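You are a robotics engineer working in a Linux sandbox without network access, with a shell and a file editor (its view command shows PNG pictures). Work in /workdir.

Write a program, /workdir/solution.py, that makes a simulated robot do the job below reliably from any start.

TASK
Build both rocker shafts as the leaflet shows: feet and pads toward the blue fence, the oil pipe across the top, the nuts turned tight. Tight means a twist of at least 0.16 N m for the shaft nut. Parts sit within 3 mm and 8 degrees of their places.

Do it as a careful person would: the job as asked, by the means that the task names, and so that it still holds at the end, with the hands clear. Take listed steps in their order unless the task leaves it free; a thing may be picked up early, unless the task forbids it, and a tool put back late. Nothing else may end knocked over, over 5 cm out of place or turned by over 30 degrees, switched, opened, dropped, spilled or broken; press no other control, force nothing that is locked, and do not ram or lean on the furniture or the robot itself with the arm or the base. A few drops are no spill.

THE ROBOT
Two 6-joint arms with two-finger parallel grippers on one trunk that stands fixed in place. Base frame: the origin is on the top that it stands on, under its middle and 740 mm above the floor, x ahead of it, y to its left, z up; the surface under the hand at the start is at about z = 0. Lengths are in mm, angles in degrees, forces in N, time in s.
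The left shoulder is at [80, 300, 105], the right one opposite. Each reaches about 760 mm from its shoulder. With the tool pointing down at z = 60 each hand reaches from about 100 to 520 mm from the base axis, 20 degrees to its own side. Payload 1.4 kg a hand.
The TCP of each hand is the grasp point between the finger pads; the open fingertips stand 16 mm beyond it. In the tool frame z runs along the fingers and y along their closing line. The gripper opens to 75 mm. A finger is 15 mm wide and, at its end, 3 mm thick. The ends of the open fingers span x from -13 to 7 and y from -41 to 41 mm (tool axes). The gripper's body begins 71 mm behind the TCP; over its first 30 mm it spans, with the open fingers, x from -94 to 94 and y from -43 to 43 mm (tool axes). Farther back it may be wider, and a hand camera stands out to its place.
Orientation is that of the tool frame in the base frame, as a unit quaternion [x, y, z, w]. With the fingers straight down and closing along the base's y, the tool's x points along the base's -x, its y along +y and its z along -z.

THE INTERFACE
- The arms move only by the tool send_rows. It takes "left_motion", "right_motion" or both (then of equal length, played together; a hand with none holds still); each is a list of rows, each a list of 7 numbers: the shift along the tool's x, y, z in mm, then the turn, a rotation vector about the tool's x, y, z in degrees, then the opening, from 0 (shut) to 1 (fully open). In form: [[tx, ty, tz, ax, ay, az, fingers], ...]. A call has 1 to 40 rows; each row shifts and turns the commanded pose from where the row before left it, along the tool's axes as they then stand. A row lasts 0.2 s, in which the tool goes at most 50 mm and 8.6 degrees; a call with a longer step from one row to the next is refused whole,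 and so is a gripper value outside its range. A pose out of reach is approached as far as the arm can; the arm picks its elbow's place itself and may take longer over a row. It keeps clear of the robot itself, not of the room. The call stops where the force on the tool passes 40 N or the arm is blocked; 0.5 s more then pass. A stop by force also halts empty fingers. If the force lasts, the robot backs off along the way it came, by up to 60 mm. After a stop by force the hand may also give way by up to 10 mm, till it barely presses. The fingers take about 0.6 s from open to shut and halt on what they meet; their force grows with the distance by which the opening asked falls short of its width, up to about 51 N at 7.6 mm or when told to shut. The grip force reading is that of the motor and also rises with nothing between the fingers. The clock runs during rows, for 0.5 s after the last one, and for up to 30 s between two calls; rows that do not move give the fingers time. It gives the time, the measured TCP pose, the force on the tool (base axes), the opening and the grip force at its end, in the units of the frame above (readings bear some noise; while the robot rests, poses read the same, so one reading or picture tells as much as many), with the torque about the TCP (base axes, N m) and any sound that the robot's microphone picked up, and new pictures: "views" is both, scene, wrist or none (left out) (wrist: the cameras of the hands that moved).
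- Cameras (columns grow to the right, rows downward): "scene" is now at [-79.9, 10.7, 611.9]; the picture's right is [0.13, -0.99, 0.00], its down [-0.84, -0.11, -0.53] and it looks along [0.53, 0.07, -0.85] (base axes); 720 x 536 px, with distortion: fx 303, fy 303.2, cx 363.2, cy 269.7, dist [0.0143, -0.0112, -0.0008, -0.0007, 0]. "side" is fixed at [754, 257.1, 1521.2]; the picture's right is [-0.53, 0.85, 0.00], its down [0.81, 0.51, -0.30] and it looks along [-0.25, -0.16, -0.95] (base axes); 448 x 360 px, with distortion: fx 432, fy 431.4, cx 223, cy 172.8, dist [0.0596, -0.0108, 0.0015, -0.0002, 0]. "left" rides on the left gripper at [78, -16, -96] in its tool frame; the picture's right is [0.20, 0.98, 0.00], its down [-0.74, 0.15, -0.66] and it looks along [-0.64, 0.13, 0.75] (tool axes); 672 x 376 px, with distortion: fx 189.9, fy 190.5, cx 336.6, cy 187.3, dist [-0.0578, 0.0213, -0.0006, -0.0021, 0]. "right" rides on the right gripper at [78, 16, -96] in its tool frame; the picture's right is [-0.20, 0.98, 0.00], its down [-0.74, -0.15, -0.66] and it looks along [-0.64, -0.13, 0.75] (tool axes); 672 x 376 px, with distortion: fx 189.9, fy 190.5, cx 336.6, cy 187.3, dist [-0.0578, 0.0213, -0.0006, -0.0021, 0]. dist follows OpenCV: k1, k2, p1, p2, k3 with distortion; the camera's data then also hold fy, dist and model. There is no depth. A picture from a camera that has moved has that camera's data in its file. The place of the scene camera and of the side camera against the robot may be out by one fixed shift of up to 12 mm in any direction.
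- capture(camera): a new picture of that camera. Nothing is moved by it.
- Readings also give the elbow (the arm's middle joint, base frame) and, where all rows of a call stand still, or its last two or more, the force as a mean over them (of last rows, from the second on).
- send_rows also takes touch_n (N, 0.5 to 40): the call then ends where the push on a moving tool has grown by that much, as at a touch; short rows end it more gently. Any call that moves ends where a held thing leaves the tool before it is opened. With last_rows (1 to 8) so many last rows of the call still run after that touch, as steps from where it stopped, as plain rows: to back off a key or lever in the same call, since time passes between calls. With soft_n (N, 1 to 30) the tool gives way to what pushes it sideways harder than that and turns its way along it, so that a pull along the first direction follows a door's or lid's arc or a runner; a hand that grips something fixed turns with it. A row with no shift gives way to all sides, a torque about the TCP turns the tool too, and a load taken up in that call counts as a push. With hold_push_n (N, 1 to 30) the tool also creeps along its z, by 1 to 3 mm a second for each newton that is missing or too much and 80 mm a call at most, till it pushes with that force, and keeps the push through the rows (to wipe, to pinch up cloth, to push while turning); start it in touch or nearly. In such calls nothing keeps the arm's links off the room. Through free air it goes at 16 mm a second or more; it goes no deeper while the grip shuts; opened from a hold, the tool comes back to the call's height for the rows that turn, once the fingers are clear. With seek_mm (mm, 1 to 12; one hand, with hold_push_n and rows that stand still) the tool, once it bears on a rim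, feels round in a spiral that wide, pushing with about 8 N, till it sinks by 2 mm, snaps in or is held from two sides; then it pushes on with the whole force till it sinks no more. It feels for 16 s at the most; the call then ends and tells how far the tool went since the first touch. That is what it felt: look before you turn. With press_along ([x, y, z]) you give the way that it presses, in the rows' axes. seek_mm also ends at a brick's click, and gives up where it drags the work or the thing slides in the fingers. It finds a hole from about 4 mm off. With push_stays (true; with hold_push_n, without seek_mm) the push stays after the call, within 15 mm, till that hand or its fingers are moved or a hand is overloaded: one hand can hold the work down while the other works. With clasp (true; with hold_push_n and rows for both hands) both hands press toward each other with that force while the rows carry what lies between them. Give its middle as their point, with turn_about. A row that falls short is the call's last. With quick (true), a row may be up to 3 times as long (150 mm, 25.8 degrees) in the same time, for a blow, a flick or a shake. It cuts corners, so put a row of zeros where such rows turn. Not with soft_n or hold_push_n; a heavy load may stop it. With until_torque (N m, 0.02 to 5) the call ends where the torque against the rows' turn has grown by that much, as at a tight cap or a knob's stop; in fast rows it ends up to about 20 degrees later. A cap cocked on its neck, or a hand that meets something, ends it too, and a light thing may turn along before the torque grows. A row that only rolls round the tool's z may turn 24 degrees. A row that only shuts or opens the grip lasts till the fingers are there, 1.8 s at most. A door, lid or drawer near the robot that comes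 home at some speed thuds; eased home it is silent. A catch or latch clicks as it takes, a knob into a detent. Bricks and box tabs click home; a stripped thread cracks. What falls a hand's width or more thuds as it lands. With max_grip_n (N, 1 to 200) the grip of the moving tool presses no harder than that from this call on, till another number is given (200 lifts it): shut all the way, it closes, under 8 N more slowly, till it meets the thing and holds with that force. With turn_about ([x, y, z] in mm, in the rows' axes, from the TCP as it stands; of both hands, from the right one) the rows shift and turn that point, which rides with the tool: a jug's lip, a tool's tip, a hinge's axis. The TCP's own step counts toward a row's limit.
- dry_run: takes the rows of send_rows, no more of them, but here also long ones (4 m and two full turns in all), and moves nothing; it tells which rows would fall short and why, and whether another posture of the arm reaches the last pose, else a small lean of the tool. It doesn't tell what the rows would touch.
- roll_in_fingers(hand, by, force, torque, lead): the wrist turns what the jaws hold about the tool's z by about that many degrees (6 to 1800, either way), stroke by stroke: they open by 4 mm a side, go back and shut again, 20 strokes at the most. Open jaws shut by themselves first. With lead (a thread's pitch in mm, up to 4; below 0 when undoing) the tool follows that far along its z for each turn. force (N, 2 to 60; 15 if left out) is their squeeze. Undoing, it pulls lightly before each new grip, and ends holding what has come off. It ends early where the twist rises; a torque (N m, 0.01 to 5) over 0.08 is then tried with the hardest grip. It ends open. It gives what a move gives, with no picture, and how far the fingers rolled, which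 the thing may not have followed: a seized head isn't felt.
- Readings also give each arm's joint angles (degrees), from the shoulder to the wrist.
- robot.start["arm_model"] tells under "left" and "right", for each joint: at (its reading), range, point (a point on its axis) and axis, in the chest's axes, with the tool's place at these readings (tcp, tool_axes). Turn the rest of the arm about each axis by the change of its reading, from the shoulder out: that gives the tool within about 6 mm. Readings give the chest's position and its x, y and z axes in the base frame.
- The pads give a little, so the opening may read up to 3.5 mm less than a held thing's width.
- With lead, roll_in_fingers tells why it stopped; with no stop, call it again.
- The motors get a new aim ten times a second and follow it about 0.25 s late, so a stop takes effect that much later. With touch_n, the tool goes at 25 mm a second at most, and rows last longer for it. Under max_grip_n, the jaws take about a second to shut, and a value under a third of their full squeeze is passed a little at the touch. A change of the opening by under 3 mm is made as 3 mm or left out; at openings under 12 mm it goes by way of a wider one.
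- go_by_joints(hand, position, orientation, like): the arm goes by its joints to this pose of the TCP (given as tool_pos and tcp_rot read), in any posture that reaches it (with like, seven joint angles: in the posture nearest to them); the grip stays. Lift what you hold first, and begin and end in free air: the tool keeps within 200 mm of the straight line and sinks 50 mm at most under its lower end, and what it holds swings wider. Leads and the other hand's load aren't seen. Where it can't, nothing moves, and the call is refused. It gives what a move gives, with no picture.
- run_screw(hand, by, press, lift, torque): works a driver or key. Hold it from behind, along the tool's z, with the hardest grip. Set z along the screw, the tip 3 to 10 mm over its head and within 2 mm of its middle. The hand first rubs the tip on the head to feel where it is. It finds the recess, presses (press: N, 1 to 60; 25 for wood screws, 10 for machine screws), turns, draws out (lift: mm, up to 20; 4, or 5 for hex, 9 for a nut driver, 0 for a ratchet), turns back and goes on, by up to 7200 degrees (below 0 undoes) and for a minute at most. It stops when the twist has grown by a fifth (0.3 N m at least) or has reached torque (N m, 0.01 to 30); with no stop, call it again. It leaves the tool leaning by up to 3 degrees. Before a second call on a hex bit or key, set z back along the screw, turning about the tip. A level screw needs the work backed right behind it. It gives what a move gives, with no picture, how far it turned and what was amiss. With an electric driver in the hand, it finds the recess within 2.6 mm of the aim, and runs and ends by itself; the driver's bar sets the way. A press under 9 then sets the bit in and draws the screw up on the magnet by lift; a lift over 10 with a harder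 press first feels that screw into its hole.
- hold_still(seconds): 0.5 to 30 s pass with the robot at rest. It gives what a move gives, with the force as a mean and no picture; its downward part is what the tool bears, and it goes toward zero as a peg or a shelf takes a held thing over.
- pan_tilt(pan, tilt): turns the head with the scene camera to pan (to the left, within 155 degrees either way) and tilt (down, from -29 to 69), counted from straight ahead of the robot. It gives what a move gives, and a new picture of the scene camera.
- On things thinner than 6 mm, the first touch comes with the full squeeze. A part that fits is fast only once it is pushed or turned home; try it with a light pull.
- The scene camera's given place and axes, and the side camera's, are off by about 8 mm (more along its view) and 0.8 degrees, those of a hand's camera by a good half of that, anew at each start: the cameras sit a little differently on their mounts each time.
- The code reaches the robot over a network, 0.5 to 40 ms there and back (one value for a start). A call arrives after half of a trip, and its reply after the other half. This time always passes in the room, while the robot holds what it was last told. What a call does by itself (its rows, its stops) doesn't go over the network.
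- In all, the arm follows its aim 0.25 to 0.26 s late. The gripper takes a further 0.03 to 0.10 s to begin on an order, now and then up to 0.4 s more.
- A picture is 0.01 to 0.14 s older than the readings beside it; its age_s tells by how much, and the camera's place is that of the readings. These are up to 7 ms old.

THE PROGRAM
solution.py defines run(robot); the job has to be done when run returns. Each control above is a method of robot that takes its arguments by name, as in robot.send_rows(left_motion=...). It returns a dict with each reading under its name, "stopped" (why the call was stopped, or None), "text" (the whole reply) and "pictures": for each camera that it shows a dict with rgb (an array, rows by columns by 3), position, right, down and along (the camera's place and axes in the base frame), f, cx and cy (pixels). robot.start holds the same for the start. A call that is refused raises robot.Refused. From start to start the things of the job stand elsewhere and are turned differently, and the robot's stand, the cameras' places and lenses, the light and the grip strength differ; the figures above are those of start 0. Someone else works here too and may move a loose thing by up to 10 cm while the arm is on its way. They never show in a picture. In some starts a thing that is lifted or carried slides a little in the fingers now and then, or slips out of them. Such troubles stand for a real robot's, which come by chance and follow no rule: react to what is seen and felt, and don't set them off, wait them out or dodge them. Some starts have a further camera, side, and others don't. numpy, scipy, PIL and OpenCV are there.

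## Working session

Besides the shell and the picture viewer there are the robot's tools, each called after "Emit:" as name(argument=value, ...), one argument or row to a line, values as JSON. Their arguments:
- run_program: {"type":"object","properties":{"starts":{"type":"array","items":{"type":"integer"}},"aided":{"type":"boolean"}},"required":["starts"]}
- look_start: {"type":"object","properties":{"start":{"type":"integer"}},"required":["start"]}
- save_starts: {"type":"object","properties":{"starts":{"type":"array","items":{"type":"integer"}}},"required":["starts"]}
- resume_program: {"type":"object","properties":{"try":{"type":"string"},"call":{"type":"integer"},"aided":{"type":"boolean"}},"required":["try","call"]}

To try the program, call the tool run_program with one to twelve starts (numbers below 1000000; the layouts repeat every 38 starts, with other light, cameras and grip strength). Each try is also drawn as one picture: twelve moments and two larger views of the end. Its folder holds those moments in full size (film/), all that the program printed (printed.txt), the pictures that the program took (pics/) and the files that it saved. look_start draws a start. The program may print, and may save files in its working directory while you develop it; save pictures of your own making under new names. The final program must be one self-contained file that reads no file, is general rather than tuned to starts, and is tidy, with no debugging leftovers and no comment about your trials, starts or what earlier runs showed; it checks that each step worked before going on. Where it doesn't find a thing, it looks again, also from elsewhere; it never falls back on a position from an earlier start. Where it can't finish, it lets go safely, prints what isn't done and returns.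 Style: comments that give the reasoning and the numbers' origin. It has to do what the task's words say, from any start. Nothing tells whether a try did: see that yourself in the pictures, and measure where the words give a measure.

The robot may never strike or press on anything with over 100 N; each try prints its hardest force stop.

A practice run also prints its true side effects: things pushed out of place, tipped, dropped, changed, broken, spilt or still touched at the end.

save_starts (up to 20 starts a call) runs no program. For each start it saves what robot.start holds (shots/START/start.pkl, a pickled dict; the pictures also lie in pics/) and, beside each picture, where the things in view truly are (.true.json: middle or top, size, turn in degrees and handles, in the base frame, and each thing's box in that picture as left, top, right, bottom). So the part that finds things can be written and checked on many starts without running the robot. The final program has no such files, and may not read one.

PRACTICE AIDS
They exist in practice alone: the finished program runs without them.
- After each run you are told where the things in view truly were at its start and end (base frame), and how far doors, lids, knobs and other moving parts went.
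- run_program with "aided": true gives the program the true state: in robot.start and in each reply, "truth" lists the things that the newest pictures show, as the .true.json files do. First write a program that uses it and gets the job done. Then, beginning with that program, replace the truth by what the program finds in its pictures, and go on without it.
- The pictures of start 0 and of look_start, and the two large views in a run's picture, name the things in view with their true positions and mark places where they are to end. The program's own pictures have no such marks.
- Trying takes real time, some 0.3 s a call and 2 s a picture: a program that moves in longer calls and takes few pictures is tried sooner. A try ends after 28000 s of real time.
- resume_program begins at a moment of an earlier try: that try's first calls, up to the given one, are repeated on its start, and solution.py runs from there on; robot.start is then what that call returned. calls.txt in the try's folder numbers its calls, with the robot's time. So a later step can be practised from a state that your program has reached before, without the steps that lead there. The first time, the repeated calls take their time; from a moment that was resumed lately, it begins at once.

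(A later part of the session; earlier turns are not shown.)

```bash
cd /workdir && ls -la . src dev runs && wc -l src/*.py
```

```text
.:
total 100
drwxr-xr-x  9 agent agent  4096 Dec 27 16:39 .
drwxr-xr-x 22 root  root   4096 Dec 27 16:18 ..
drwxr-xr-x  2 agent agent  4096 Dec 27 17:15 dev
drwxr-xr-x  2 agent agent  4096 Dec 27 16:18 pics
drwxr-xr-x 15 agent agent  4096 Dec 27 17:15 runs
drwxr-xr-x 40 agent agent  4096 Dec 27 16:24 shots
-rw-r--r--  1 agent agent 58232 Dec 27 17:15 solution.py
drwxr-xr-x  2 agent agent  4096 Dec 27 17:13 src
drwxr-xr-x  3 agent agent  4096 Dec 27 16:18 start0
drwxr-xr-x  2 agent agent  4096 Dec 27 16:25 v

dev:
total 374036
drwxr-xr-x 2 agent agent      4096 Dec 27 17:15 .
drwxr-xr-x 9 agent agent      4096 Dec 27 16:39 ..
-rw-r--r-- 1 agent agent     93961 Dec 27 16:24 allt.pkl
-rw-r--r-- 1 agent agent     38311 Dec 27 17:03 arms.pkl
-rw-r--r-- 1 agent agent      2714 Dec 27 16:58 ba.py
-rw-r--r-- 1 agent agent      2587 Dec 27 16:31 base.py
-rw-r--r-- 1 agent agent 127558765 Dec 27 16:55 cal1.pkl
-rw-r--r-- 1 agent agent      1188 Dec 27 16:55 cal1.py
-rw-r--r-- 1 agent agent      1680 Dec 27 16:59 cal2.py
-rw-r--r-- 1 agent agent       888 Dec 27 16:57 cal3.py
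-rw-r--r-- 1 agent agent 127559123 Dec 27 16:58 cal4.pkl
-rw-r--r-- 1 agent agent      2078 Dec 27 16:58 cal4.py
-rw-r--r-- 1 agent agent 127559123 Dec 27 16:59 cal5.pkl
-rw-r--r-- 1 agent agent      1623 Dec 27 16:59 cal5.py
-rw-r--r-- 1 agent agent      2567 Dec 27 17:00 cal6.py
-rw-r--r-- 1 agent agent      3200 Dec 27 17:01 cal7.py
-rw-r--r-- 1 agent agent      1039 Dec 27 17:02 cal8.py
-rw-r--r-- 1 agent agent      1071 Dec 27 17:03 cal9.py
-rw-r--r-- 1 agent agent      1287 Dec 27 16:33 cam.py
-rw-r--r-- 1 agent agent      1711 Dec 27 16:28 e1.py
-rw-r--r-- 1 agent agent      1386 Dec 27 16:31 e2.py
-rw-r--r-- 1 agent agent      1829 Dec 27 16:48 e3.py
-rw-r--r-- 1 agent agent      3452 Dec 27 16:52 e4.py
-rw-r--r-- 1 agent agent      1482 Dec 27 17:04 e5.py
-rw-r--r-- 1 agent agent       644 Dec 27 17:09 e6.py
-rw-r--r-- 1 agent agent      4365 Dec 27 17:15 e7.py
-rw-r--r-- 1 agent agent      3748 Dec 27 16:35 edge.py
-rw-r--r-- 1 agent agent      6780 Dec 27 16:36 fing.pkl
-rw-r--r-- 1 agent agent      4220 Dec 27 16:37 fing1.py
-rw-r--r-- 1 agent agent      1011 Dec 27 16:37 fix1.py
-rw-r--r-- 1 agent agent      2964 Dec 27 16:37 fix2.py
-rw-r--r-- 1 agent agent      6278 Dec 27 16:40 fixtures.pkl
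-rw-r--r-- 1 agent agent      2405 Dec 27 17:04 h.py
-rw-r--r-- 1 agent agent      1425 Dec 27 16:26 kin.py
-rw-r--r-- 1 agent agent       858 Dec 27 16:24 layouts.py
-rw-r--r-- 1 agent agent       870 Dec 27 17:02 lib.py
-rwxr-xr-x 1 agent agent        65 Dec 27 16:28 mk.sh
-rwxr-xr-x 1 agent agent        68 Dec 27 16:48 mk2.sh
-rw-r--r-- 1 agent agent       960 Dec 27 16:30 mont.py
-rw-r--r-- 1 agent agent      3862 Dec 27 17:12 parts1.py
-rw-r--r-- 1 agent agent       603 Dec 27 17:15 sh.py
-rw-r--r-- 1 agent agent       681 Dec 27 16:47 t1.py
-rw-r--r-- 1 agent agent       571 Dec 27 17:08 t2.py
-rw-r--r-- 1 agent agent       323 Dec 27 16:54 t3.py
-rw-r--r-- 1 agent agent       780 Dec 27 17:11 t4.py
-rw-r--r-- 1 agent agent       448 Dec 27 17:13 t5.py
-rw-r--r-- 1 agent agent       540 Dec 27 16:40 t_fix.py
-rw-r--r-- 1 agent agent       510 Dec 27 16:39 t_kin.py

runs:
total 60
drwxr-xr-x 15 agent agent 4096 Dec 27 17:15 .
drwxr-xr-x  9 agent agent 4096 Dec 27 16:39 ..
drwxr-xr-x  3 agent agent 4096 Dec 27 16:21 002_start1
drwxr-xr-x  4 agent agent 4096 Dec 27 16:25 004_start0
drwxr-xr-x  4 agent agent 4096 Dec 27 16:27 005_start0
drwxr-xr-x  4 agent agent 4096 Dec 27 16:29 006_start0
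drwxr-xr-x  4 agent agent 4096 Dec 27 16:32 007_start0
drwxr-xr-x  4 agent agent 4096 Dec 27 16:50 008_start0
drwxr-xr-x  4 agent agent 4096 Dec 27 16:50 008_start29
drwxr-xr-x  4 agent agent 4096 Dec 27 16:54 009_start0
drwxr-xr-x  4 agent agent 4096 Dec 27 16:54 009_start1
drwxr-xr-x  4 agent agent 4096 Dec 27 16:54 009_start21
drwxr-xr-x  4 agent agent 4096 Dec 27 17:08 010_start0
drwxr-xr-x  4 agent agent 4096 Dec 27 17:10 011_start0
drwxr-xr-x  4 agent agent 4096 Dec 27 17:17 012_start0

src:
total 76
drwxr-xr-x 2 agent agent  4096 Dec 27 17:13 .
drwxr-xr-x 9 agent agent  4096 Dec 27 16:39 ..
-rw-r--r-- 1 agent agent  9768 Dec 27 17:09 a_geometry.py
-rw-r--r-- 1 agent agent  6399 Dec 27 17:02 b_shapes.py
-rw-r--r-- 1 agent agent  5621 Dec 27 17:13 c_parts.py
-rw-r--r-- 1 agent agent 12693 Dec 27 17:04 d_vision.py
-rw-r--r-- 1 agent agent  8715 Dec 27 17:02 e_room.py
-rw-r--r-- 1 agent agent  8266 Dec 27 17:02 f_arm.py
  231 src/a_geometry.py
  136 src/b_shapes.py
  116 src/c_parts.py
  239 src/d_vision.py
  179 src/e_room.py
  162 src/f_arm.py
 1063 total
```

```bash
cd /workdir && cat src/a_geometry.py src/b_shapes.py
```

```text
import cv2
import numpy as np
from scipy.sparse.csgraph import dijkstra
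from scipy.spatial.transform import Rotation

# ----------------------------------------------------------------------------
# Geometry. Poses are 4 x 4 matrices; lengths are in mm and angles in degrees.
# ----------------------------------------------------------------------------
inv = np.linalg.inv
norm = np.linalg.norm


def pose(rot=None, at=(0, 0, 0)):
    rot = np.eye(3) if rot is None else np.asarray(rot)
    at = np.asarray(at, float)
    out = np.zeros(np.broadcast_shapes(rot.shape[:-2], at.shape[:-1]) + (4, 4))
    out[..., :3, :3], out[..., :3, 3], out[..., 3, 3] = rot, at, 1
    return out


def turn(axis, angle):
    """Rotation(s) about the axis 0, 1 or 2."""
    a = np.radians(angle)
    i, j = (axis + 1) % 3, (axis + 2) % 3
    out = np.zeros(np.shape(a) + (3, 3))
    out[..., axis, axis] = 1
    out[..., i, i] = out[..., j, j] = np.cos(a)
    out[..., j, i], out[..., i, j] = np.sin(a), -np.sin(a)
    return out


def flat(x, y, z=0.0, yaw=0.0):
    """The pose of something that lies level."""
    return pose(turn(2, yaw), np.stack(np.broadcast_arrays(x, y, z), -1))


def nudge(v):
    """The pose of a shift v[:3] and a rotation vector v[3:]."""
    v = np.asarray(v, float)
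    return pose(Rotation.from_rotvec(v[..., 3:], degrees=True).as_matrix(), v[..., :3])


def rotvec(rot):
    return Rotation.from_matrix(rot).as_rotvec(degrees=True)


def six(frame):
    """The inverse of nudge."""
    return np.concatenate([frame[..., :3, 3], rotvec(frame[..., :3, :3])], -1)


def place(frame, points):
    """Points of a frame (or of a stack of frames) in the frame above it."""
    return points @ np.swapaxes(frame[..., :3, :3], -1, -2) + frame[..., None, :3, 3]


def shifted(frame, by):
    out = frame.copy()
    out[..., :3, 3] += by
    return out


def yaw_of(frame):
    return np.degrees(np.arctan2(frame[..., 1, 0] - frame[..., 0, 1],
                                 frame[..., 0, 0] + frame[..., 1, 1]))


def lean_of(frame):
    return np.degrees(np.arccos(np.clip(frame[..., 2, 2], -1, 1)))


def wrap(angle, period=360.0):
    return (angle + period / 2) % period - period / 2


def attitude(heading, pitch):
    """Fingers down, then swung toward the heading by pitch: the closing line stays level."""
    return turn(2, heading) @ turn(1, 180.0 - np.asarray(pitch))


def between(a, b, steps):
    """Poses on the straight way from a (left out) to b."""
    t = np.arange(1, steps + 1)[:, None] / steps
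    swing = Rotation.from_rotvec(t * rotvec(a[:3, :3].T @ b[:3, :3]), degrees=True)
    return pose(a[:3, :3] @ swing.as_matrix(), a[:3, 3] + t * (b[:3, 3] - a[:3, 3]))


# ----------------------------------------------------------------------------
# The arm's kinematics, with the lengths that robot.start["arm_model"] gives.
# Joints: base yaw, shoulder, elbow, wrist pitch, wrist yaw, roll; the same signs for both arms.
# ----------------------------------------------------------------------------
SIDE = {"left": 1, "right": -1}
OTHER = {"left": "right", "right": "left"}
BASE = {hand: np.array([60.0, 300.0 * side, 0.0]) for hand, side in SIDE.items()}
SHOULDER = (20.0, 105.0)            # out from the base axis, and up
UPPER_ARM, FOREARM, WRIST = 264.0, 252.2, 74.0
FOREARM_CRANK = 13.76               # the forearm's line against the elbow's reading
TCP_FROM_WRIST = np.array([43.95, 0.0, 166.3])   # the fingers stand off the roll axis
JOINT_LOW = np.array([-148.0, -88, 2, -88, -88, -118])
JOINT_HIGH = np.array([148.0, 118, 175, 88, 88, 118])


def links(hand, q):
    """The shoulder, elbow and wrist points and the tool's pose for joint angles q[..., 6]."""
    q = np.asarray(q, float)
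    yaw = turn(2, q[..., 0])

    def along(angle, length):
        return (yaw @ turn(1, angle))[..., 2] * length

    shoulder = BASE[hand] + yaw @ np.array([SHOULDER[0], 0, SHOULDER[1]])
    elbow = shoulder + along(q[..., 1], UPPER_ARM)
    wrist = elbow + along(q[..., 1] + q[..., 2] - FOREARM_CRANK, FOREARM)
    pitch = q[..., 1:4].sum(-1)
    pivot = wrist + along(pitch, WRIST)
    rot = yaw @ turn(1, pitch) @ turn(0, q[..., 4]) @ turn(2, q[..., 5])
    return shoulder, elbow, wrist, pivot, pose(rot, pivot + rot @ TCP_FROM_WRIST)


def forward(hand, q):
    return links(hand, q)[-1]


def inverse(hand, tool):
    """Joint angles for tool poses; out of reach the elbow comes out stretched."""
    rot = tool[..., :3, :3]
    pivot = tool[..., :3, 3] - rot @ TCP_FROM_WRIST - BASE[hand]
    yaw = np.degrees(np.arctan2(pivot[..., 1], pivot[..., 0]))
    local = turn(2, -yaw) @ rot
    pitch = np.degrees(np.arctan2(local[..., 0, 2], local[..., 2, 2])) % 360
    side = -np.degrees(np.arcsin(np.clip(local[..., 1, 2], -1, 1)))
    roll = np.degrees(np.arctan2(local[..., 1, 0], local[..., 1, 1]))
    radius = np.hypot(pivot[..., 0], pivot[..., 1])
    out = radius - SHOULDER[0] - WRIST * np.sin(np.radians(pitch))
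    up = pivot[..., 2] - SHOULDER[1] - WRIST * np.cos(np.radians(pitch))
    cosine = (out ** 2 + up ** 2 - UPPER_ARM ** 2 - FOREARM ** 2) / (2 * UPPER_ARM * FOREARM)
    bend = np.arccos(np.clip(cosine, -1, 1))
    lean = np.degrees(np.arctan2(out, up)
                      - np.arctan2(FOREARM * np.sin(bend), UPPER_ARM + FOREARM * np.cos(bend)))
    elbow = np.degrees(bend) + FOREARM_CRANK
    return np.stack([yaw, lean, elbow, pitch - lean - elbow, side, roll], -1)


def leeway(q):
    """How many degrees the joints keep from the nearest limit."""
    angles = np.radians([q[..., 1], q[..., 1] + q[..., 2] - FOREARM_CRANK, q[..., 1:4].sum(-1)])
    radius = SHOULDER[0] + np.tensordot([UPPER_ARM, FOREARM, WRIST], np.sin(angles), 1)
    # A stretched elbow and a wrist over the base axis are singular, so they count as limits.
    return np.minimum(np.minimum(q - JOINT_LOW, JOINT_HIGH - q).min(-1),
                      np.minimum(q[..., 2] - FOREARM_CRANK - 12, (radius - 50) / 4))


def gravity_levers(hand, q):
    """What gravity does at each joint, from rough link weights (in kg m)."""
    q = np.asarray(q, float)
    shoulder, elbow, wrist, pivot, tool = links(hand, q)
    yaw = turn(2, q[..., 0])
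    across = yaw[..., 1]
    grip = pivot + tool[..., :3, :3] @ np.array([5.0, 0, 70])
    masses = [(1.4, (shoulder + elbow) / 2), (1.0, (elbow + wrist) / 2), (0.4, wrist),
              (0.4, pivot), (0.7, grip)]
    joints = [(shoulder, across, 0), (elbow, across, 1), (wrist, across, 3),
              (pivot, (yaw @ turn(1, q[..., 1:4].sum(-1)))[..., 0], 4), (pivot, tool[..., :3, 2], 4)]
    out = [sum(m * (np.cross(at - point, [0, 0, -1]) * axis).sum(-1) for m, at in masses[first:])
           for point, axis, first in joints]
    return np.stack([0 * out[0]] + out, -1) / 1000


# Roughly how many mm the fingertips travel for a degree of each joint.
JOINT_TRAVEL = np.array([7.0, 8, 7, 4.5, 3.2, 1.5])


class Chain:
    """Where an arm truly is for given joint readings: a Kalman filter fed by its own camera.

    The state is the base's error (6), the joints' offsets (6), their give under gravity (6), a
    shift of the tool (3) and a local rest (6) that fades as the arm moves on. The spreads are
    those of fits to many views of the fixture; the wrist's offsets are by far the largest.
    """
    SPREAD = np.array([12, 12, 6, 0.6, 0.6, 2, 0.1, 0.3, 0.3, 3, 2, 4, 0.01, 0.2, 0.2, 2, 2, 2,
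                       2, 1, 4, 0.6, 0.6, 0.6, 0.15, 0.15, 0.15])
    GIVE = np.array([0, 0.35, 0.2, 3, 4, 0])     # degrees per kg m
    LOCAL = slice(21, 27)

    def __init__(self, hand):
        self.hand = hand
        self.state, self.covariance = np.zeros(len(self.SPREAD)), np.diag(self.SPREAD ** 2)

    def parts(self, q, state):
        """The base's correction, the joints' errors and the tool's correction."""
        base = pose(at=BASE[self.hand]) @ nudge(state[..., :6]) @ pose(at=-BASE[self.hand])
        errors = state[..., 6:12] + (self.GIVE + state[..., 12:18]) * gravity_levers(self.hand, q)
        return base, errors, pose(at=state[..., 18:21]) @ nudge(state[..., self.LOCAL])

    def links(self, q):
        """The links in the arm's own frame, and that frame."""
        base, errors, tip = self.parts(q, self.state)
        *points, tool = links(self.hand, q + errors)
        return (*points, tool @ tip, base)

    def tool(self, q, state=None):
        base, errors, tip = self.parts(q, self.state if state is None else state)
        return base @ forward(self.hand, q + errors) @ tip

    def solve(self, tool):
        """The joint readings that bring the tool to these poses."""
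        base, _, tip = self.parts(np.zeros(6), self.state)
        true = inverse(self.hand, inv(base) @ tool @ inv(tip))
        return true - self.parts(true - self.state[6:12], self.state)[1]

    def slopes(self, q):
        return six(inv(self.tool(q)) @ self.tool(q, self.state + 0.01 * np.eye(len(self.state)))).T / 0.01

    def doubt(self, q):
        """The covariance of the tool's pose, as a nudge."""
        slopes = self.slopes(q)
        return slopes @ self.covariance @ slopes.T

    def learn(self, q, found, covariance):
        """Take in a picture's verdict: the tool's nudge and the covariance that is left of doubt."""
        doubt = self.doubt(q)
        gain = self.covariance @ self.slopes(q).T @ inv(doubt)
        self.state = self.state + gain @ found
        self.covariance = self.covariance - gain @ (doubt - covariance) @ gain.T

    def moved(self, distance):
        keep = np.ones(len(self.state))
        keep[self.LOCAL] = np.exp(-distance / 200)
        self.state = self.state * keep
        self.covariance = (self.covariance * np.outer(keep, keep)
                           + np.diag((1 - keep ** 2) * self.SPREAD ** 2))


# ----------------------------------------------------------------------------
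# Shapes: the edges that a camera can see of a thing, and the solids that hide edges.
# ----------------------------------------------------------------------------
def circle(x, y, radius, count=16):
    a = np.arange(count) * 2 * np.pi / count
    return np.c_[x + radius * np.cos(a), y + radius * np.sin(a)]


class Shape:
    """Edge points with their tangents. Where radii isn't 0 the point is on a round bar's axis."""

    def __init__(self):
        self.points, self.tangents, self.radii = np.zeros((0, 3)), np.zeros((0, 3)), np.zeros(0)
        self.solids = []

    def add(self, points, tangents, radius=0.0):
        self.points = np.vstack([self.points, points])
        self.tangents = np.vstack([self.tangents, np.broadcast_to(tangents, np.shape(points))])
        self.radii = np.r_[self.radii, np.broadcast_to(radius, len(points))]

    def line(self, a, b, count, radius=0.0):
        a, b = np.array(a, float), np.array(b, float)
        self.add(a + (np.arange(count)[:, None] + 0.5) / count * (b - a), (b - a) / norm(b - a), radius)

    def arc(self, x, y, z, radius, count, start=0, end=360):
        a = np.radians(start + (np.arange(count) + 0.5) / count * (end - start))
        self.add(np.c_[x + radius * np.cos(a), y + radius * np.sin(a), z + 0 * a],
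                 np.c_[-np.sin(a), np.cos(a), 0 * a])

    def rod(self, a, b, radius, count):
        """A round bar: its two outlines depend on where it is seen from."""
        for signed in {radius, -radius}:
            self.line(a, b, count, signed)

    def prism(self, outline, low, high):
        """An upright convex solid (outline counter-clockwise), kept as half spaces."""
        q = np.array(outline, float)
        side = np.roll(q, -1, 0) - q
        n = np.c_[side[:, 1], -side[:, 0]] / norm(side, axis=1)[:, None]
        self.solids.append(np.vstack([np.c_[n, 0 * n[:, 0], (n * q).sum(1)],
                                      [0, 0, 1, high], [0, 0, -1, -low]]))

    def box(self, x0, x1, y0, y1, z0, z1, bevel, counts, foot=False):
        """A box. Of edges rounded by a bevel only the outline shows."""
        def corners(inset):
            return [(x0 + inset, y0 + inset), (x1 - inset, y0 + inset),
                    (x1 - inset, y1 - inset), (x0 + inset, y1 - inset)]

        self.prism(corners(0.2 * bevel), z0 + 0.2 * bevel, z1 - 0.2 * bevel)
        ends = corners(bevel)
        for i, (a, b) in enumerate(zip(ends, ends[1:] + ends[:1])):
            for z in (z1 - bevel, z0 + bevel)[:1 + foot]:
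                self.rod((*a, z), (*b, z), bevel, counts[i % 2])
            self.rod((*a, z0 + bevel), (*a, z1 - bevel), bevel, counts[2])

    def edges(self, eye):
        toward = eye - self.points
        toward -= self.tangents * (toward * self.tangents).sum(1, keepdims=True)
        far = norm(toward, axis=1, keepdims=True) + 1e-9
        radii = self.radii[:, None]
        near = np.minimum(np.abs(radii) / far, 1.0)
        return self.points + (np.abs(radii) * near * toward + radii * np.sqrt(1 - near ** 2)
                              * np.cross(self.tangents, toward)) / far, self.tangents

    def hides(self, eye, points, shrink=0.4):
        """Which of the points lie behind one of the solids."""
        hidden = np.zeros(len(points), bool)
        for planes in self.solids:
            room = planes[:, 3] - shrink - planes[:, :3] @ eye
            rate = (points - eye) @ planes[:, :3].T
            t = room / np.where(np.abs(rate) < 1e-9, 1e-9, rate)
            enter = np.where(rate <= -1e-9, t, -np.inf).max(1)
            leave = np.where(rate > -1e-9, t, np.inf).min(1)
            hidden |= (enter < leave) & (enter < 1) & (leave > 0)
        return hidden


# The fixture, measured from hand camera pictures. Its origin is on the bench midway between the
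# shafts; x runs along the fence from the IN shaft to the EX shaft, y toward the fence.
SHAFT_X = (-65.0, 65.0)
PLATE = (-134.6, 124.6, -44.5, 74.4, 0.0, 9.5)      # x0, x1, y0, y1, z0, z1; up to its bevel
FENCE = (-129.5, 115.6, 30.2, 39.0, 10.0, 148.4)
BLOCK = (-24.2, 24.2, -23.0, 24.6, 10.0, 31.6)      # under each shaft
SEAT_Z, SHOULDER_Z, STUD_TOP = 34.0, 143.6, 173.8
SHAFT_RADIUS, STUD_RADIUS = 9.75, 5.37


def fixture_shape(stacks=(SEAT_Z, SEAT_Z)):
    """stacks: how high the two shafts are covered by parts."""
    shape = Shape()
    shape.box(*PLATE, 0, (24, 12, 1), foot=True)
    shape.box(*FENCE, 4, (24, 1, 14))
    shape.line((FENCE[0] + 3, FENCE[2], 11.4), (FENCE[1] - 3, FENCE[2], 11.4), 16)
    for x in (-121.9, 111.9):                       # the washers of the front bolts
        shape.arc(x, -31.9, 12.7, 8.25, 12)
    for x, stack in zip(SHAFT_X, stacks):
        shape.box(x + BLOCK[0], x + BLOCK[1], *BLOCK[2:], 0, (5, 5, 2))
        shape.arc(x, 0, SEAT_Z, 14.7, 12)
        shape.prism(circle(x, 0, SHAFT_RADIUS), BLOCK[5], SHOULDER_Z)
        shape.prism(circle(x, 0, STUD_RADIUS), SHOULDER_Z, STUD_TOP)
        if stack < SHOULDER_Z - 12:
            shape.rod((x, 0, stack + 5), (x, 0, SHOULDER_Z - 3), SHAFT_RADIUS,
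                      int((SHOULDER_Z - stack) / 6))
            shape.arc(x, 0, SHOULDER_Z, 9.45, 12)
        if stack < STUD_TOP - 12:
            shape.rod((x, 0, max(stack, SHOULDER_Z) + 4), (x, 0, STUD_TOP - 3), STUD_RADIUS, 8)
            shape.arc(x, 0, STUD_TOP, 5.05, 8)
    return shape


# A finger's outline in the tool frame, measured from the hand cameras: at each z its thickness
# (on the flat face toward the camera, at x = 5.7) and the x of its curved back.
FINGER_Z = np.array([16.0, 8, 0, -10, -25, -40])
FINGER_THICK = np.array([3.0, 4.44, 5.88, 7.52, 13.53, 19.78])
FINGER_BACK = np.array([-2.0, -12.19, -20.21, -28.7, -41.73, -54.52])
FINGER_FACE = 5.7


def finger_outline(side, gap):
    outer = np.c_[FINGER_FACE + 0 * FINGER_Z, side * (gap / 2 + FINGER_THICK), FINGER_Z]
    inner = np.c_[FINGER_BACK, side * (gap / 2 + 0.051 * (16 - FINGER_Z)), FINGER_Z]
    return outer, inner


def finger_shape(gap):
    shape = Shape()
    for side in (-1, 1):
        outer, inner = finger_outline(side, gap)
        shape.line((FINGER_FACE, side * gap / 2, 16), outer[0], 3)
        for i in range(5):
            shape.line(outer[i], outer[i + 1], 4)
            if i:
                shape.line(inner[i], inner[i + 1], 4)
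    return shape
```

```bash
cd /workdir && cat src/c_parts.py src/d_vision.py
```

```text
# ----------------------------------------------------------------------------
# The parts, measured from hand camera pictures. A part's origin is the middle of its bore's lower
# end (the pipe's: midway between its eyes), and in its place it has the fixture's axes.
# ----------------------------------------------------------------------------
class Kind:
    """period: the turn after which it looks the same (0 for round parts).

    discs (x, y, radius, top) cover it from above. A grip is (x, y, heading, play, width): the
    fingers close across the heading, which may be off by play before they touch the part elsewhere.
    """

    def __init__(self, name, height, period, discs, grips):
        self.name, self.height, self.period, self.grips = name, height, period, grips
        self.discs, self.shape = np.array(discs, float), Shape()
        self.balls = np.array([(x + u, y + v, z, 4.0) for x, y, radius, top in self.discs
                               for u, v in circle(0, 0, radius - 4, 8 if radius > 9 else 1 + 3 * (radius > 5))
                               for z in {min(4, top / 2), max(top - 4, top / 2)}])

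    def blocks(self, frame):
        return [post(*place(frame, np.array([[x, y, 0]]))[0, :2], radius, frame[2, 3] + top)
                for x, y, radius, top in self.discs]

    def ring(self, x, outer, bore, low, high, arcs=((0, 360),)):
        for start, end in arcs:
            self.shape.arc(x, 0, high, outer, (end - start) // 15, start, end)
            self.shape.arc(x, 0, low, outer, (end - start) // 24, start, end)
        self.shape.arc(x, 0, high, bore, 16)
        self.shape.rod((x, 0, low), (x, 0, high), outer + 0.25, int((high - low) / 4) + 1)
        self.shape.prism(circle(x, 0, outer, 24), low, high)

    def wall(self, a, b, low, high, count):
        self.shape.line((*a, high), (*b, high), count)
        self.shape.line((*a, low), (*b, low), (count + 1) // 2)


def make_round(name, outer, height):
    kind = Kind(name, height, 0, [(0, 0, outer, height)], [(0, 0, 0, 180, 2 * outer)])
    kind.ring(0, outer - 0.15, 10.3, 0.3, height - 0.3)
    return kind


def make_pedestal():
    kind = Kind("pedestal", 22, 360,
                [(0, 0, 17, 22), (-9, 20, 9, 22), (9, 20, 9, 22), (0, 20, 9, 22),
                 (-19, 25.4, 4, 22), (19, 25.4, 4, 22)],
                [(0, 0, 90, 18, 34), (0, 0, 270, 12, 34), (0, 6, 0, 0, 46.4), (0, 6, 180, 0, 46.4)])
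    kind.ring(0, 16.75, 10.45, 0.2, 21.9, ((135, 405),))
    kind.shape.prism([(-22.9, 21.7), (22.9, 21.7), (22.9, 29.4), (-22.9, 29.4)], 0, 21.9)
    kind.shape.prism([(-12.9, 12), (12.9, 12), (17.1, 21.7), (-17.1, 21.7)], 0, 21.9)
    kind.wall((-22.9, 29.4), (22.9, 29.4), 0, 21.9, 12)
    for s in (-1, 1):
        outline = [(s * 12.9, 12), (s * 17.1, 21.7), (s * 22.9, 21.7), (s * 22.9, 29.4)]
        for a, b in zip(outline, outline[1:]):
            kind.wall(a, b, 0, 21.9, 2)
        for corner in outline[2:]:
            kind.shape.line((*corner, 0), (*corner, 21.9), 3)
    return kind


def make_rocker(name, length):
    pad = 8 - length
    kind = Kind(name, 16, 360,
                [(0, 0, 17, 16), (-22, 0, 9.5, 15), (-34, 0, 8, 15), (pad, 5.5, 9.5, 15), (22, 0, 9, 15),
                 (36, 0, 8, 16), (36, -12, 7, 15), (36, 15, 5, 13)],
                [(0, 0, 0, 25, 34), (0, 0, 180, 25, 34)])
    kind.ring(0, 16.7, 10.3, 0.3, 15.7, ((42, 138), (222, 318)))
    shape = kind.shape
    shape.prism([(-length, -3.6), (-12, -10.5), (-12, 10.5), (-length, 3.6)], 1.5, 14.2)
    shape.prism([(12, -10.7), (29, -6.8), (29, 6.8), (12, 10.7)], 1.5, 14.2)
    shape.prism(circle(pad, 6.2, 7.9), 1.5, 14.2)
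    kind.wall((-length, -3.6), (-13, -10.4), 1.5, 14.2, 12)
    kind.wall((-13, 10.4), (pad + 9, 6.2), 1.5, 14.2, 8)
    kind.wall((-length, -3.6), (-length, 6.2), 1.5, 14.2, 2)
    shape.arc(pad, 6.2, 14.2, 7.9, 8, 0, 180)
    shape.line((-length, -3.6, 1.5), (-length, -3.6, 14.2), 3)
    for s in (-1, 1):
        kind.wall((13, s * 10.5), (26, s * 7.4), 1.5, 14.2, 4)
    shape.rod((36, -5, 8), (36, 6, 8), 6.8, 3)      # the adjuster's boss, and its screw
    shape.rod((36, 8, 8), (36, 17, 8), 3.9, 3)
    for y in (-18, 20.3):
        shape.line((34, y, 8), (38, y, 8), 2)
    return kind


def make_pipe():
    kind = Kind("pipe", 8, 180,
                [(s * x, 0, r, top) for s in (-1, 1) for x, r, top in (
                    (65, 14, 8), (47, 5, 8), (38, 5, 9), (29, 5, 17), (20, 5, 24), (12, 5, 24), (4, 5, 24))],
                [(0, 0, 0, 0, 8), (0, 0, 180, 0, 8)])
    kind.shape.rod((-19, 0, 19.5), (19, 0, 19.5), 4, 10)
    for s in (-1, 1):
        kind.ring(s * 65, 13.6, 6.65, 0.3, 7.7)
        kind.shape.rod((s * 50, 0, 4), (s * 37, 0, 4), 4, 3)
        kind.shape.rod((s * 33, 0, 6.2), (s * 23, 0, 17.3), 4, 3)
    return kind


def make_nut():
    kind = Kind("nut", 15, 60, [(0, 0, 11.5, 15)], [(0, 0, heading, 0, 19) for heading in range(0, 360, 60)])
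    corners = circle(0, 0, 10.9, 6)
    kind.shape.prism(corners, 0, 15)
    kind.shape.arc(0, 0, 15, 5.55, 12)
    kind.shape.arc(0, 0, 0.6, 11.2, 14)             # the flange
    for a, b in zip(corners, np.roll(corners, 1, 0)):
        kind.shape.line((*a, 15), (*b, 15), 4)
        kind.shape.line((*a, 2), (*a, 15), 2)
    return kind


PEDESTAL, PIPE, NUT = make_pedestal(), make_pipe(), make_nut()
INLET, EXHAUST = make_rocker("inlet rocker", 59.6), make_rocker("exhaust rocker", 51.6)
WASHER, SLEEVE = make_round("washer", 16, 4), make_round("sleeve", 14, 24)
KINDS = (PEDESTAL, INLET, EXHAUST, WASHER, SLEEVE, PIPE, NUT)
RACK_Z = 12.0       # the washers lie on the ridges of a rack


# ----------------------------------------------------------------------------
# Pictures, and the fitting of shapes to their edges.
# ----------------------------------------------------------------------------
class View:
    """A picture. frame is the camera's pose as read; mask marks where the robot is in the way."""

    def __init__(self, picture):
        self.rgb = np.ascontiguousarray(picture["rgb"])
        self.focal = np.array([picture["f"], picture.get("fy", picture["f"])], float)
        self.centre = np.array([picture["cx"], picture["cy"]]) - 0.5   # from the first pixel's middle
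        self.dist = np.array(picture.get("dist", np.zeros(5)), float)
        u, _, v = np.linalg.svd(np.array([picture[k] for k in ("right", "down", "along")]).T)
        self.frame = pose(u @ v, picture["position"])
        self.mask = np.ones(self.rgb.shape[:2], np.uint8)
        self.mask[2:-2, 2:-2] = 0
        # Logarithms make edges independent of the light's strength and colour. The channels are
        # brightness, red against green and blue against green; 25 damps the grain in the dark.
        log = np.log(cv2.GaussianBlur(self.rgb.astype(np.float32), (0, 0), 0.6) + 25)
        self.tones = np.dstack([log.mean(2), 2 * (log[..., 0] - log[..., 1]),
                                1.5 * (log[..., 2] - log[..., 1])])
        self.slants = {}

    def pixels(self, points):
        """Where points of the camera's frame are in the picture."""
        depth = np.maximum(points[..., 2], 1e-3)
        x, y = points[..., 0] / depth, points[..., 1] / depth
        r = np.minimum(x * x + y * y, 6.0)
        k1, k2, p1, p2, k3 = self.dist
        gain = 1 + r * (k1 + r * (k2 + r * k3))
        bent = np.stack([x * gain + 2 * p1 * x * y + p2 * (r + 2 * x * x),
                         y * gain + p1 * (r + 2 * y * y) + 2 * p2 * x * y], -1)
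        return np.clip(bent * self.focal + self.centre, -9000, 9000)

    def project(self, points):
        return self.pixels(place(inv(self.frame), points.reshape(-1, 3))).reshape(
            points.shape[:-1] + (2,))

    def on_level(self, pixels, z):
        """Where the rays through these pixels meet the height z."""
        matrix = np.array([[self.focal[0], 0, self.centre[0]],
                           [0, self.focal[1], self.centre[1]], [0, 0, 1]])
        plane = cv2.undistortPoints(np.array(pixels, float).reshape(-1, 1, 2), matrix, self.dist)
        rays = np.c_[plane.reshape(-1, 2), np.ones(len(plane))] @ self.frame[:3, :3].T
        eye = self.frame[:3, 3]
        return eye + rays * (z - eye[2]) / np.minimum(rays[:, 2:], -1e-3)

    def shows(self, pixels):
        return sample(self.mask, pixels, cv2.INTER_NEAREST, 1) == 0

    def cover(self, points):
        """Mask the convex hull of points of the camera's frame."""
        points = points[points[:, 2] > 5]
        if len(points) > 2:
            hull = cv2.convexHull(np.round(self.pixels(points)).astype(np.int32))
            cv2.fillConvexPoly(self.mask, hull, 1)

    def cover_gripper(self, mount, gap):
        to_camera = inv(mount)
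        for side in (-1, 1):
            outer, inner = finger_outline(side, gap)
            y = side * gap / 2
            rim = np.vstack([[(6, y + side * 28, -75), (6, y + side * 28, -52)], outer[::-1],
                             [(FINGER_FACE, y, 16)], inner, [(-90, y, -68), (0, y, -75)]])
            rim = np.round(self.pixels(place(to_camera, rim))).astype(np.int32)
            cv2.fillPoly(self.mask, [rim], 1)
            cv2.polylines(self.mask, [rim], True, 1, 3)
        self.cover(place(to_camera, np.array(
            [(x, y, z) for x in (-94, 8) for y in (-68, 68) for z in (-64, -125)], float)))

    def slant(self, blur):
        """The edges' direction as a doubled angle, of length near 1 on any clear edge."""
        if blur not in self.slants:
            gx = cv2.Sobel(self.tones, -1, 1, 0, scale=1 / 8)
            gy = cv2.Sobel(self.tones, -1, 0, 1, scale=1 / 8)
            xx, yy, xy = (gx * gx).sum(2), (gy * gy).sum(2), (gx * gy).sum(2)
            field = np.dstack([xx - yy, 2 * xy]) / (xx + yy + 0.03 ** 2)[..., None]
            self.slants[blur] = cv2.GaussianBlur(field, (0, 0), blur)
        return self.slants[blur]

    def steps(self, pixels, normals, reach):
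        """The three strongest edges along each normal: their offsets (px) and strengths."""
        s = np.arange(-reach - 1, reach + 1.01, 0.5)
        line = pixels[:, None] + s[:, None] * normals[:, None]
        beside = (normals[:, ::-1] * [-1, 1])[:, None]
        profile = sum(sample(self.tones, line + k * beside) for k in (-1, 0, 1)) / 3
        rise = norm(profile[:, 2:] - profile[:, :-2], axis=2)
        a, b, c = rise[:, :-2], rise[:, 1:-1], rise[:, 2:]
        peaks = np.where((b > a) & (b >= c), b, 0)
        offsets = s[2:-2] + 0.5 * np.clip(0.5 * (a - c) / np.minimum(a - 2 * b + c, -1e-6), -0.5, 0.5)
        best = np.argsort(-peaks, 1)[:, :3]
        return np.take_along_axis(offsets, best, 1), np.take_along_axis(peaks, best, 1)


def sample(image, pixels, how=cv2.INTER_LINEAR, outside=0):
    """The image's values at pixels[..., 2]."""
    points = np.asarray(pixels, np.float32).reshape(-1, 2)
    rows = np.zeros((len(points) // 1024 + 1, 1024, 2), np.float32)   # remap wants a 2-D block
    rows.reshape(-1, 2)[:len(points)] = points
    values = cv2.remap(image, rows, None, how, borderValue=outside)
    return values.reshape((-1,) + image.shape[2:])[:len(points)].reshape(
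        np.shape(pixels)[:-1] + image.shape[2:])


class Fit:
    """Fits a shape's pose in the camera's frame, frame_of(x), to the edges of a view.

    x has the prior mean 0 and the given covariance. blockers are (shape, pose) pairs, in the
    shape's own frame, that may hide its edges.
    """

    def __init__(self, view, shape, frame_of, covariance, blockers=()):
        self.view, self.shape, self.frame_of, self.blockers = view, shape, frame_of, blockers
        self.prior = np.diag(np.square(covariance)) if np.ndim(covariance) == 1 else covariance
        self.x = np.zeros(len(self.prior))
        self.support, self.count, self.information = 0.0, 0, 0 * self.prior

    def visible(self, x):
        """The edge points in sight, their pixels and their normals in the picture."""
        frame = self.frame_of(x)
        eye = inv(frame)[:3, 3]
        points, tangents = self.shape.edges(eye)
        seen = place(frame, points)
        pixels = self.view.pixels(seen)
        keep = (seen[:, 2] > 15) & self.view.shows(pixels)
        points, tangents, pixels = points[keep], tangents[keep], pixels[keep]
        keep = ~self.shape.hides(eye, points)
        for other, where in self.blockers:
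            back = inv(where)
            keep &= ~other.hides(place(back, eye[None])[0], place(back, points), -0.7)
        run = self.view.pixels(place(frame, points + 0.1 * tangents)) - pixels
        run /= norm(run, axis=1)[:, None] + 1e-12
        return points[keep], pixels[keep], (run[:, ::-1] * [-1, 1])[keep]

    def search(self, rounds=((4, 3000, 1.2), (2.5, 1500, 0.5), (1.5, 1000, 0.2))):
        """Try poses drawn from the prior on blurred edges, ever closer round the best."""
        draw = np.random.default_rng(0)
        root = np.linalg.cholesky(self.prior)
        for blur, count, spread in rounds:
            points, _, normals = self.visible(self.x)
            if len(points) < 8:
                break
            points, normals = points[::len(points) // 150 + 1], normals[::len(points) // 150 + 1]
            doubled = np.c_[normals[:, 0] ** 2 - normals[:, 1] ** 2, 2 * normals.prod(1)]
            tries = self.x + spread * draw.normal(size=(count, len(self.x))) @ root.T
            tries[0] = self.x
            pixels = self.view.pixels(place(self.frame_of(tries), points))
            score = (sample(self.view.slant(blur), pixels) * doubled).sum(2).mean(1)
            self.x = tries[score.argmax()]
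        return self

    def refine(self, widths=(3, 2.2, 1.6, 1.2, 0.9, 0.7, 0.6, 0.6)):
        """Gauss-Newton steps; each point is drawn to the edges within a shrinking width (px)."""
        pull = inv(self.prior)
        for width in widths:
            points, pixels, normals = self.visible(self.x)
            self.count = len(points)
            if self.count < 8:
                self.support = 0.0
                break
            offsets, strengths = self.view.steps(pixels, normals, np.ceil(2.5 * width + 1))
            shares = np.minimum(strengths, 0.3) ** 2 * np.exp(-0.5 * (offsets / (1.5 * width)) ** 2)
            total = shares.sum(1)
            miss = (shares * offsets).sum(1) / (total + 1e-9)
            trust = total / (total + 0.008)
            moved = self.view.pixels(place(self.frame_of(self.x + 0.01 * np.eye(len(self.x))), points))
            slope = ((moved - pixels) * normals).sum(2).T / 0.01
            # Neighbouring points err alike, so each counts as if it were twice as far off.
            weights = trust / (2 * width) ** 2
            self.information = slope.T @ (slope * weights[:, None])
            self.x = self.x + np.linalg.solve(self.information + pull,
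                                              slope.T @ (weights * miss) - pull @ self.x)
            self.support = trust.mean()
        return self

    def covariance(self):
        return inv(self.information + inv(self.prior))


def nominal_mount(hand):
    """The hand camera's pose in the tool frame, as the readings have it."""
    s = -SIDE[hand]
    u, _, v = np.linalg.svd([[-0.2026 * s, -0.7388, -0.6427], [0.9793, -0.1527 * s, -0.133 * s],
                             [0, -0.6563, 0.7545]])
    return pose(u @ v, (78, 16.3 * s, -96.9))


def fit_mount(view, hand, gap):
    """Where the camera truly sits on the hand, from the outline of the open fingers."""
    nominal = nominal_mount(hand)
    fit = Fit(view, finger_shape(gap), lambda x: inv(nominal @ nudge(x)),
              [2.8, 2.8, 6, 0.25, 0.25, 0.25]).search().refine()
    return nominal @ nudge(fit.x), fit.support


def colour_classes(view):
    """Masks of the bench's green, the fence's blue and what is dark."""
    bright, red, blue = np.moveaxis(cv2.GaussianBlur(view.tones, (0, 0), 1.0), -1, 0)
    greenish = (red < -0.2) & (blue < 0.05)
    level = [np.median(c[greenish]) if greenish.any() else 0 for c in (bright, red, blue)]
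    is_blue = (blue - level[2] > 0.25) & (red - level[1] < 0.1)
    is_green = (np.abs(red - level[1]) < 0.2) & (np.abs(blue - level[2]) < 0.15)
    is_dark = (bright < level[0] - 0.35) & (red - level[1] > 0.2)
    return is_green, is_blue, is_dark


def find_fixture(view):
    """The fixture's level pose from a head camera picture, and how well its edges are met."""
    green, blue, dark = colour_classes(view)
    count, labels, stats, middles = cv2.connectedComponentsWithStats(blue.astype(np.uint8))
    # Probes: blue on the fence's face, dark on the plate before it, green round the plate.
    probes = [(blue, [(x, 31, z) for x in (-125, -110, -30, -10, 10, 30, 95, 111)
                      for z in (40, 70, 100, 125, 141)]),
              (dark, [(x, y, 10) for x in (-128, -105, -25, 0, 25, 105) for y in (-38, -15, 15)]),
              (green, [(x, -55, 0) for x in range(-130, 131, 26)]
               + [(x, y, 0) for x in (-148, 138) for y in (-40, -15, 10)]
               + [(x, 36, 165) for x in range(-120, 111, 30)])]
    best = (0.0, None)
    for k in np.argsort(-stats[1:, cv2.CC_STAT_AREA])[:4] + 1:
        near = view.on_level([middles[k]], 80)[0]
        if stats[k, cv2.CC_STAT_AREA] < 150 or norm(near[:2]) > 1000:
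            continue
        x, y, yaw = [g.ravel() for g in np.meshgrid(
            np.arange(-100, 101, 8.0), np.arange(-100, 101, 8.0), np.arange(-180, 1, 5.0))]
        frames = flat(near[0] + x, near[1] + y, 0, yaw)
        score = sum(sample(cv2.GaussianBlur(mask.astype(np.float32), (0, 0), 1.5),
                           view.project(place(frames, np.array(points, float)))).mean(1)
                    for mask, points in probes)
        if score.max() > best[0]:
            best = (score.max(), frames[score.argmax()])
    if best[0] < 1.5:
        return None, 0.0
    # Free: the fixture's x, y and yaw, and the camera's own error (8 mm, 0.8 degrees).
    fit = Fit(view, fixture_shape(), lambda x: inv(view.frame @ nudge(x[..., 3:])) @ best[1]
              @ flat(x[..., 0], x[..., 1], 0, x[..., 2]), [10, 10, 4, 5, 5, 9, 0.5, 0.5, 0.5])
    fit.search(((2, 3000, 0.7), (1.2, 2000, 0.3))).refine((1.5, 1.2, 1, 0.8, 0.7, 0.6, 0.6))
    view.frame = view.frame @ nudge(fit.x[3:])
    return best[1] @ flat(*fit.x[:2], 0, fit.x[2]), fit.support
```

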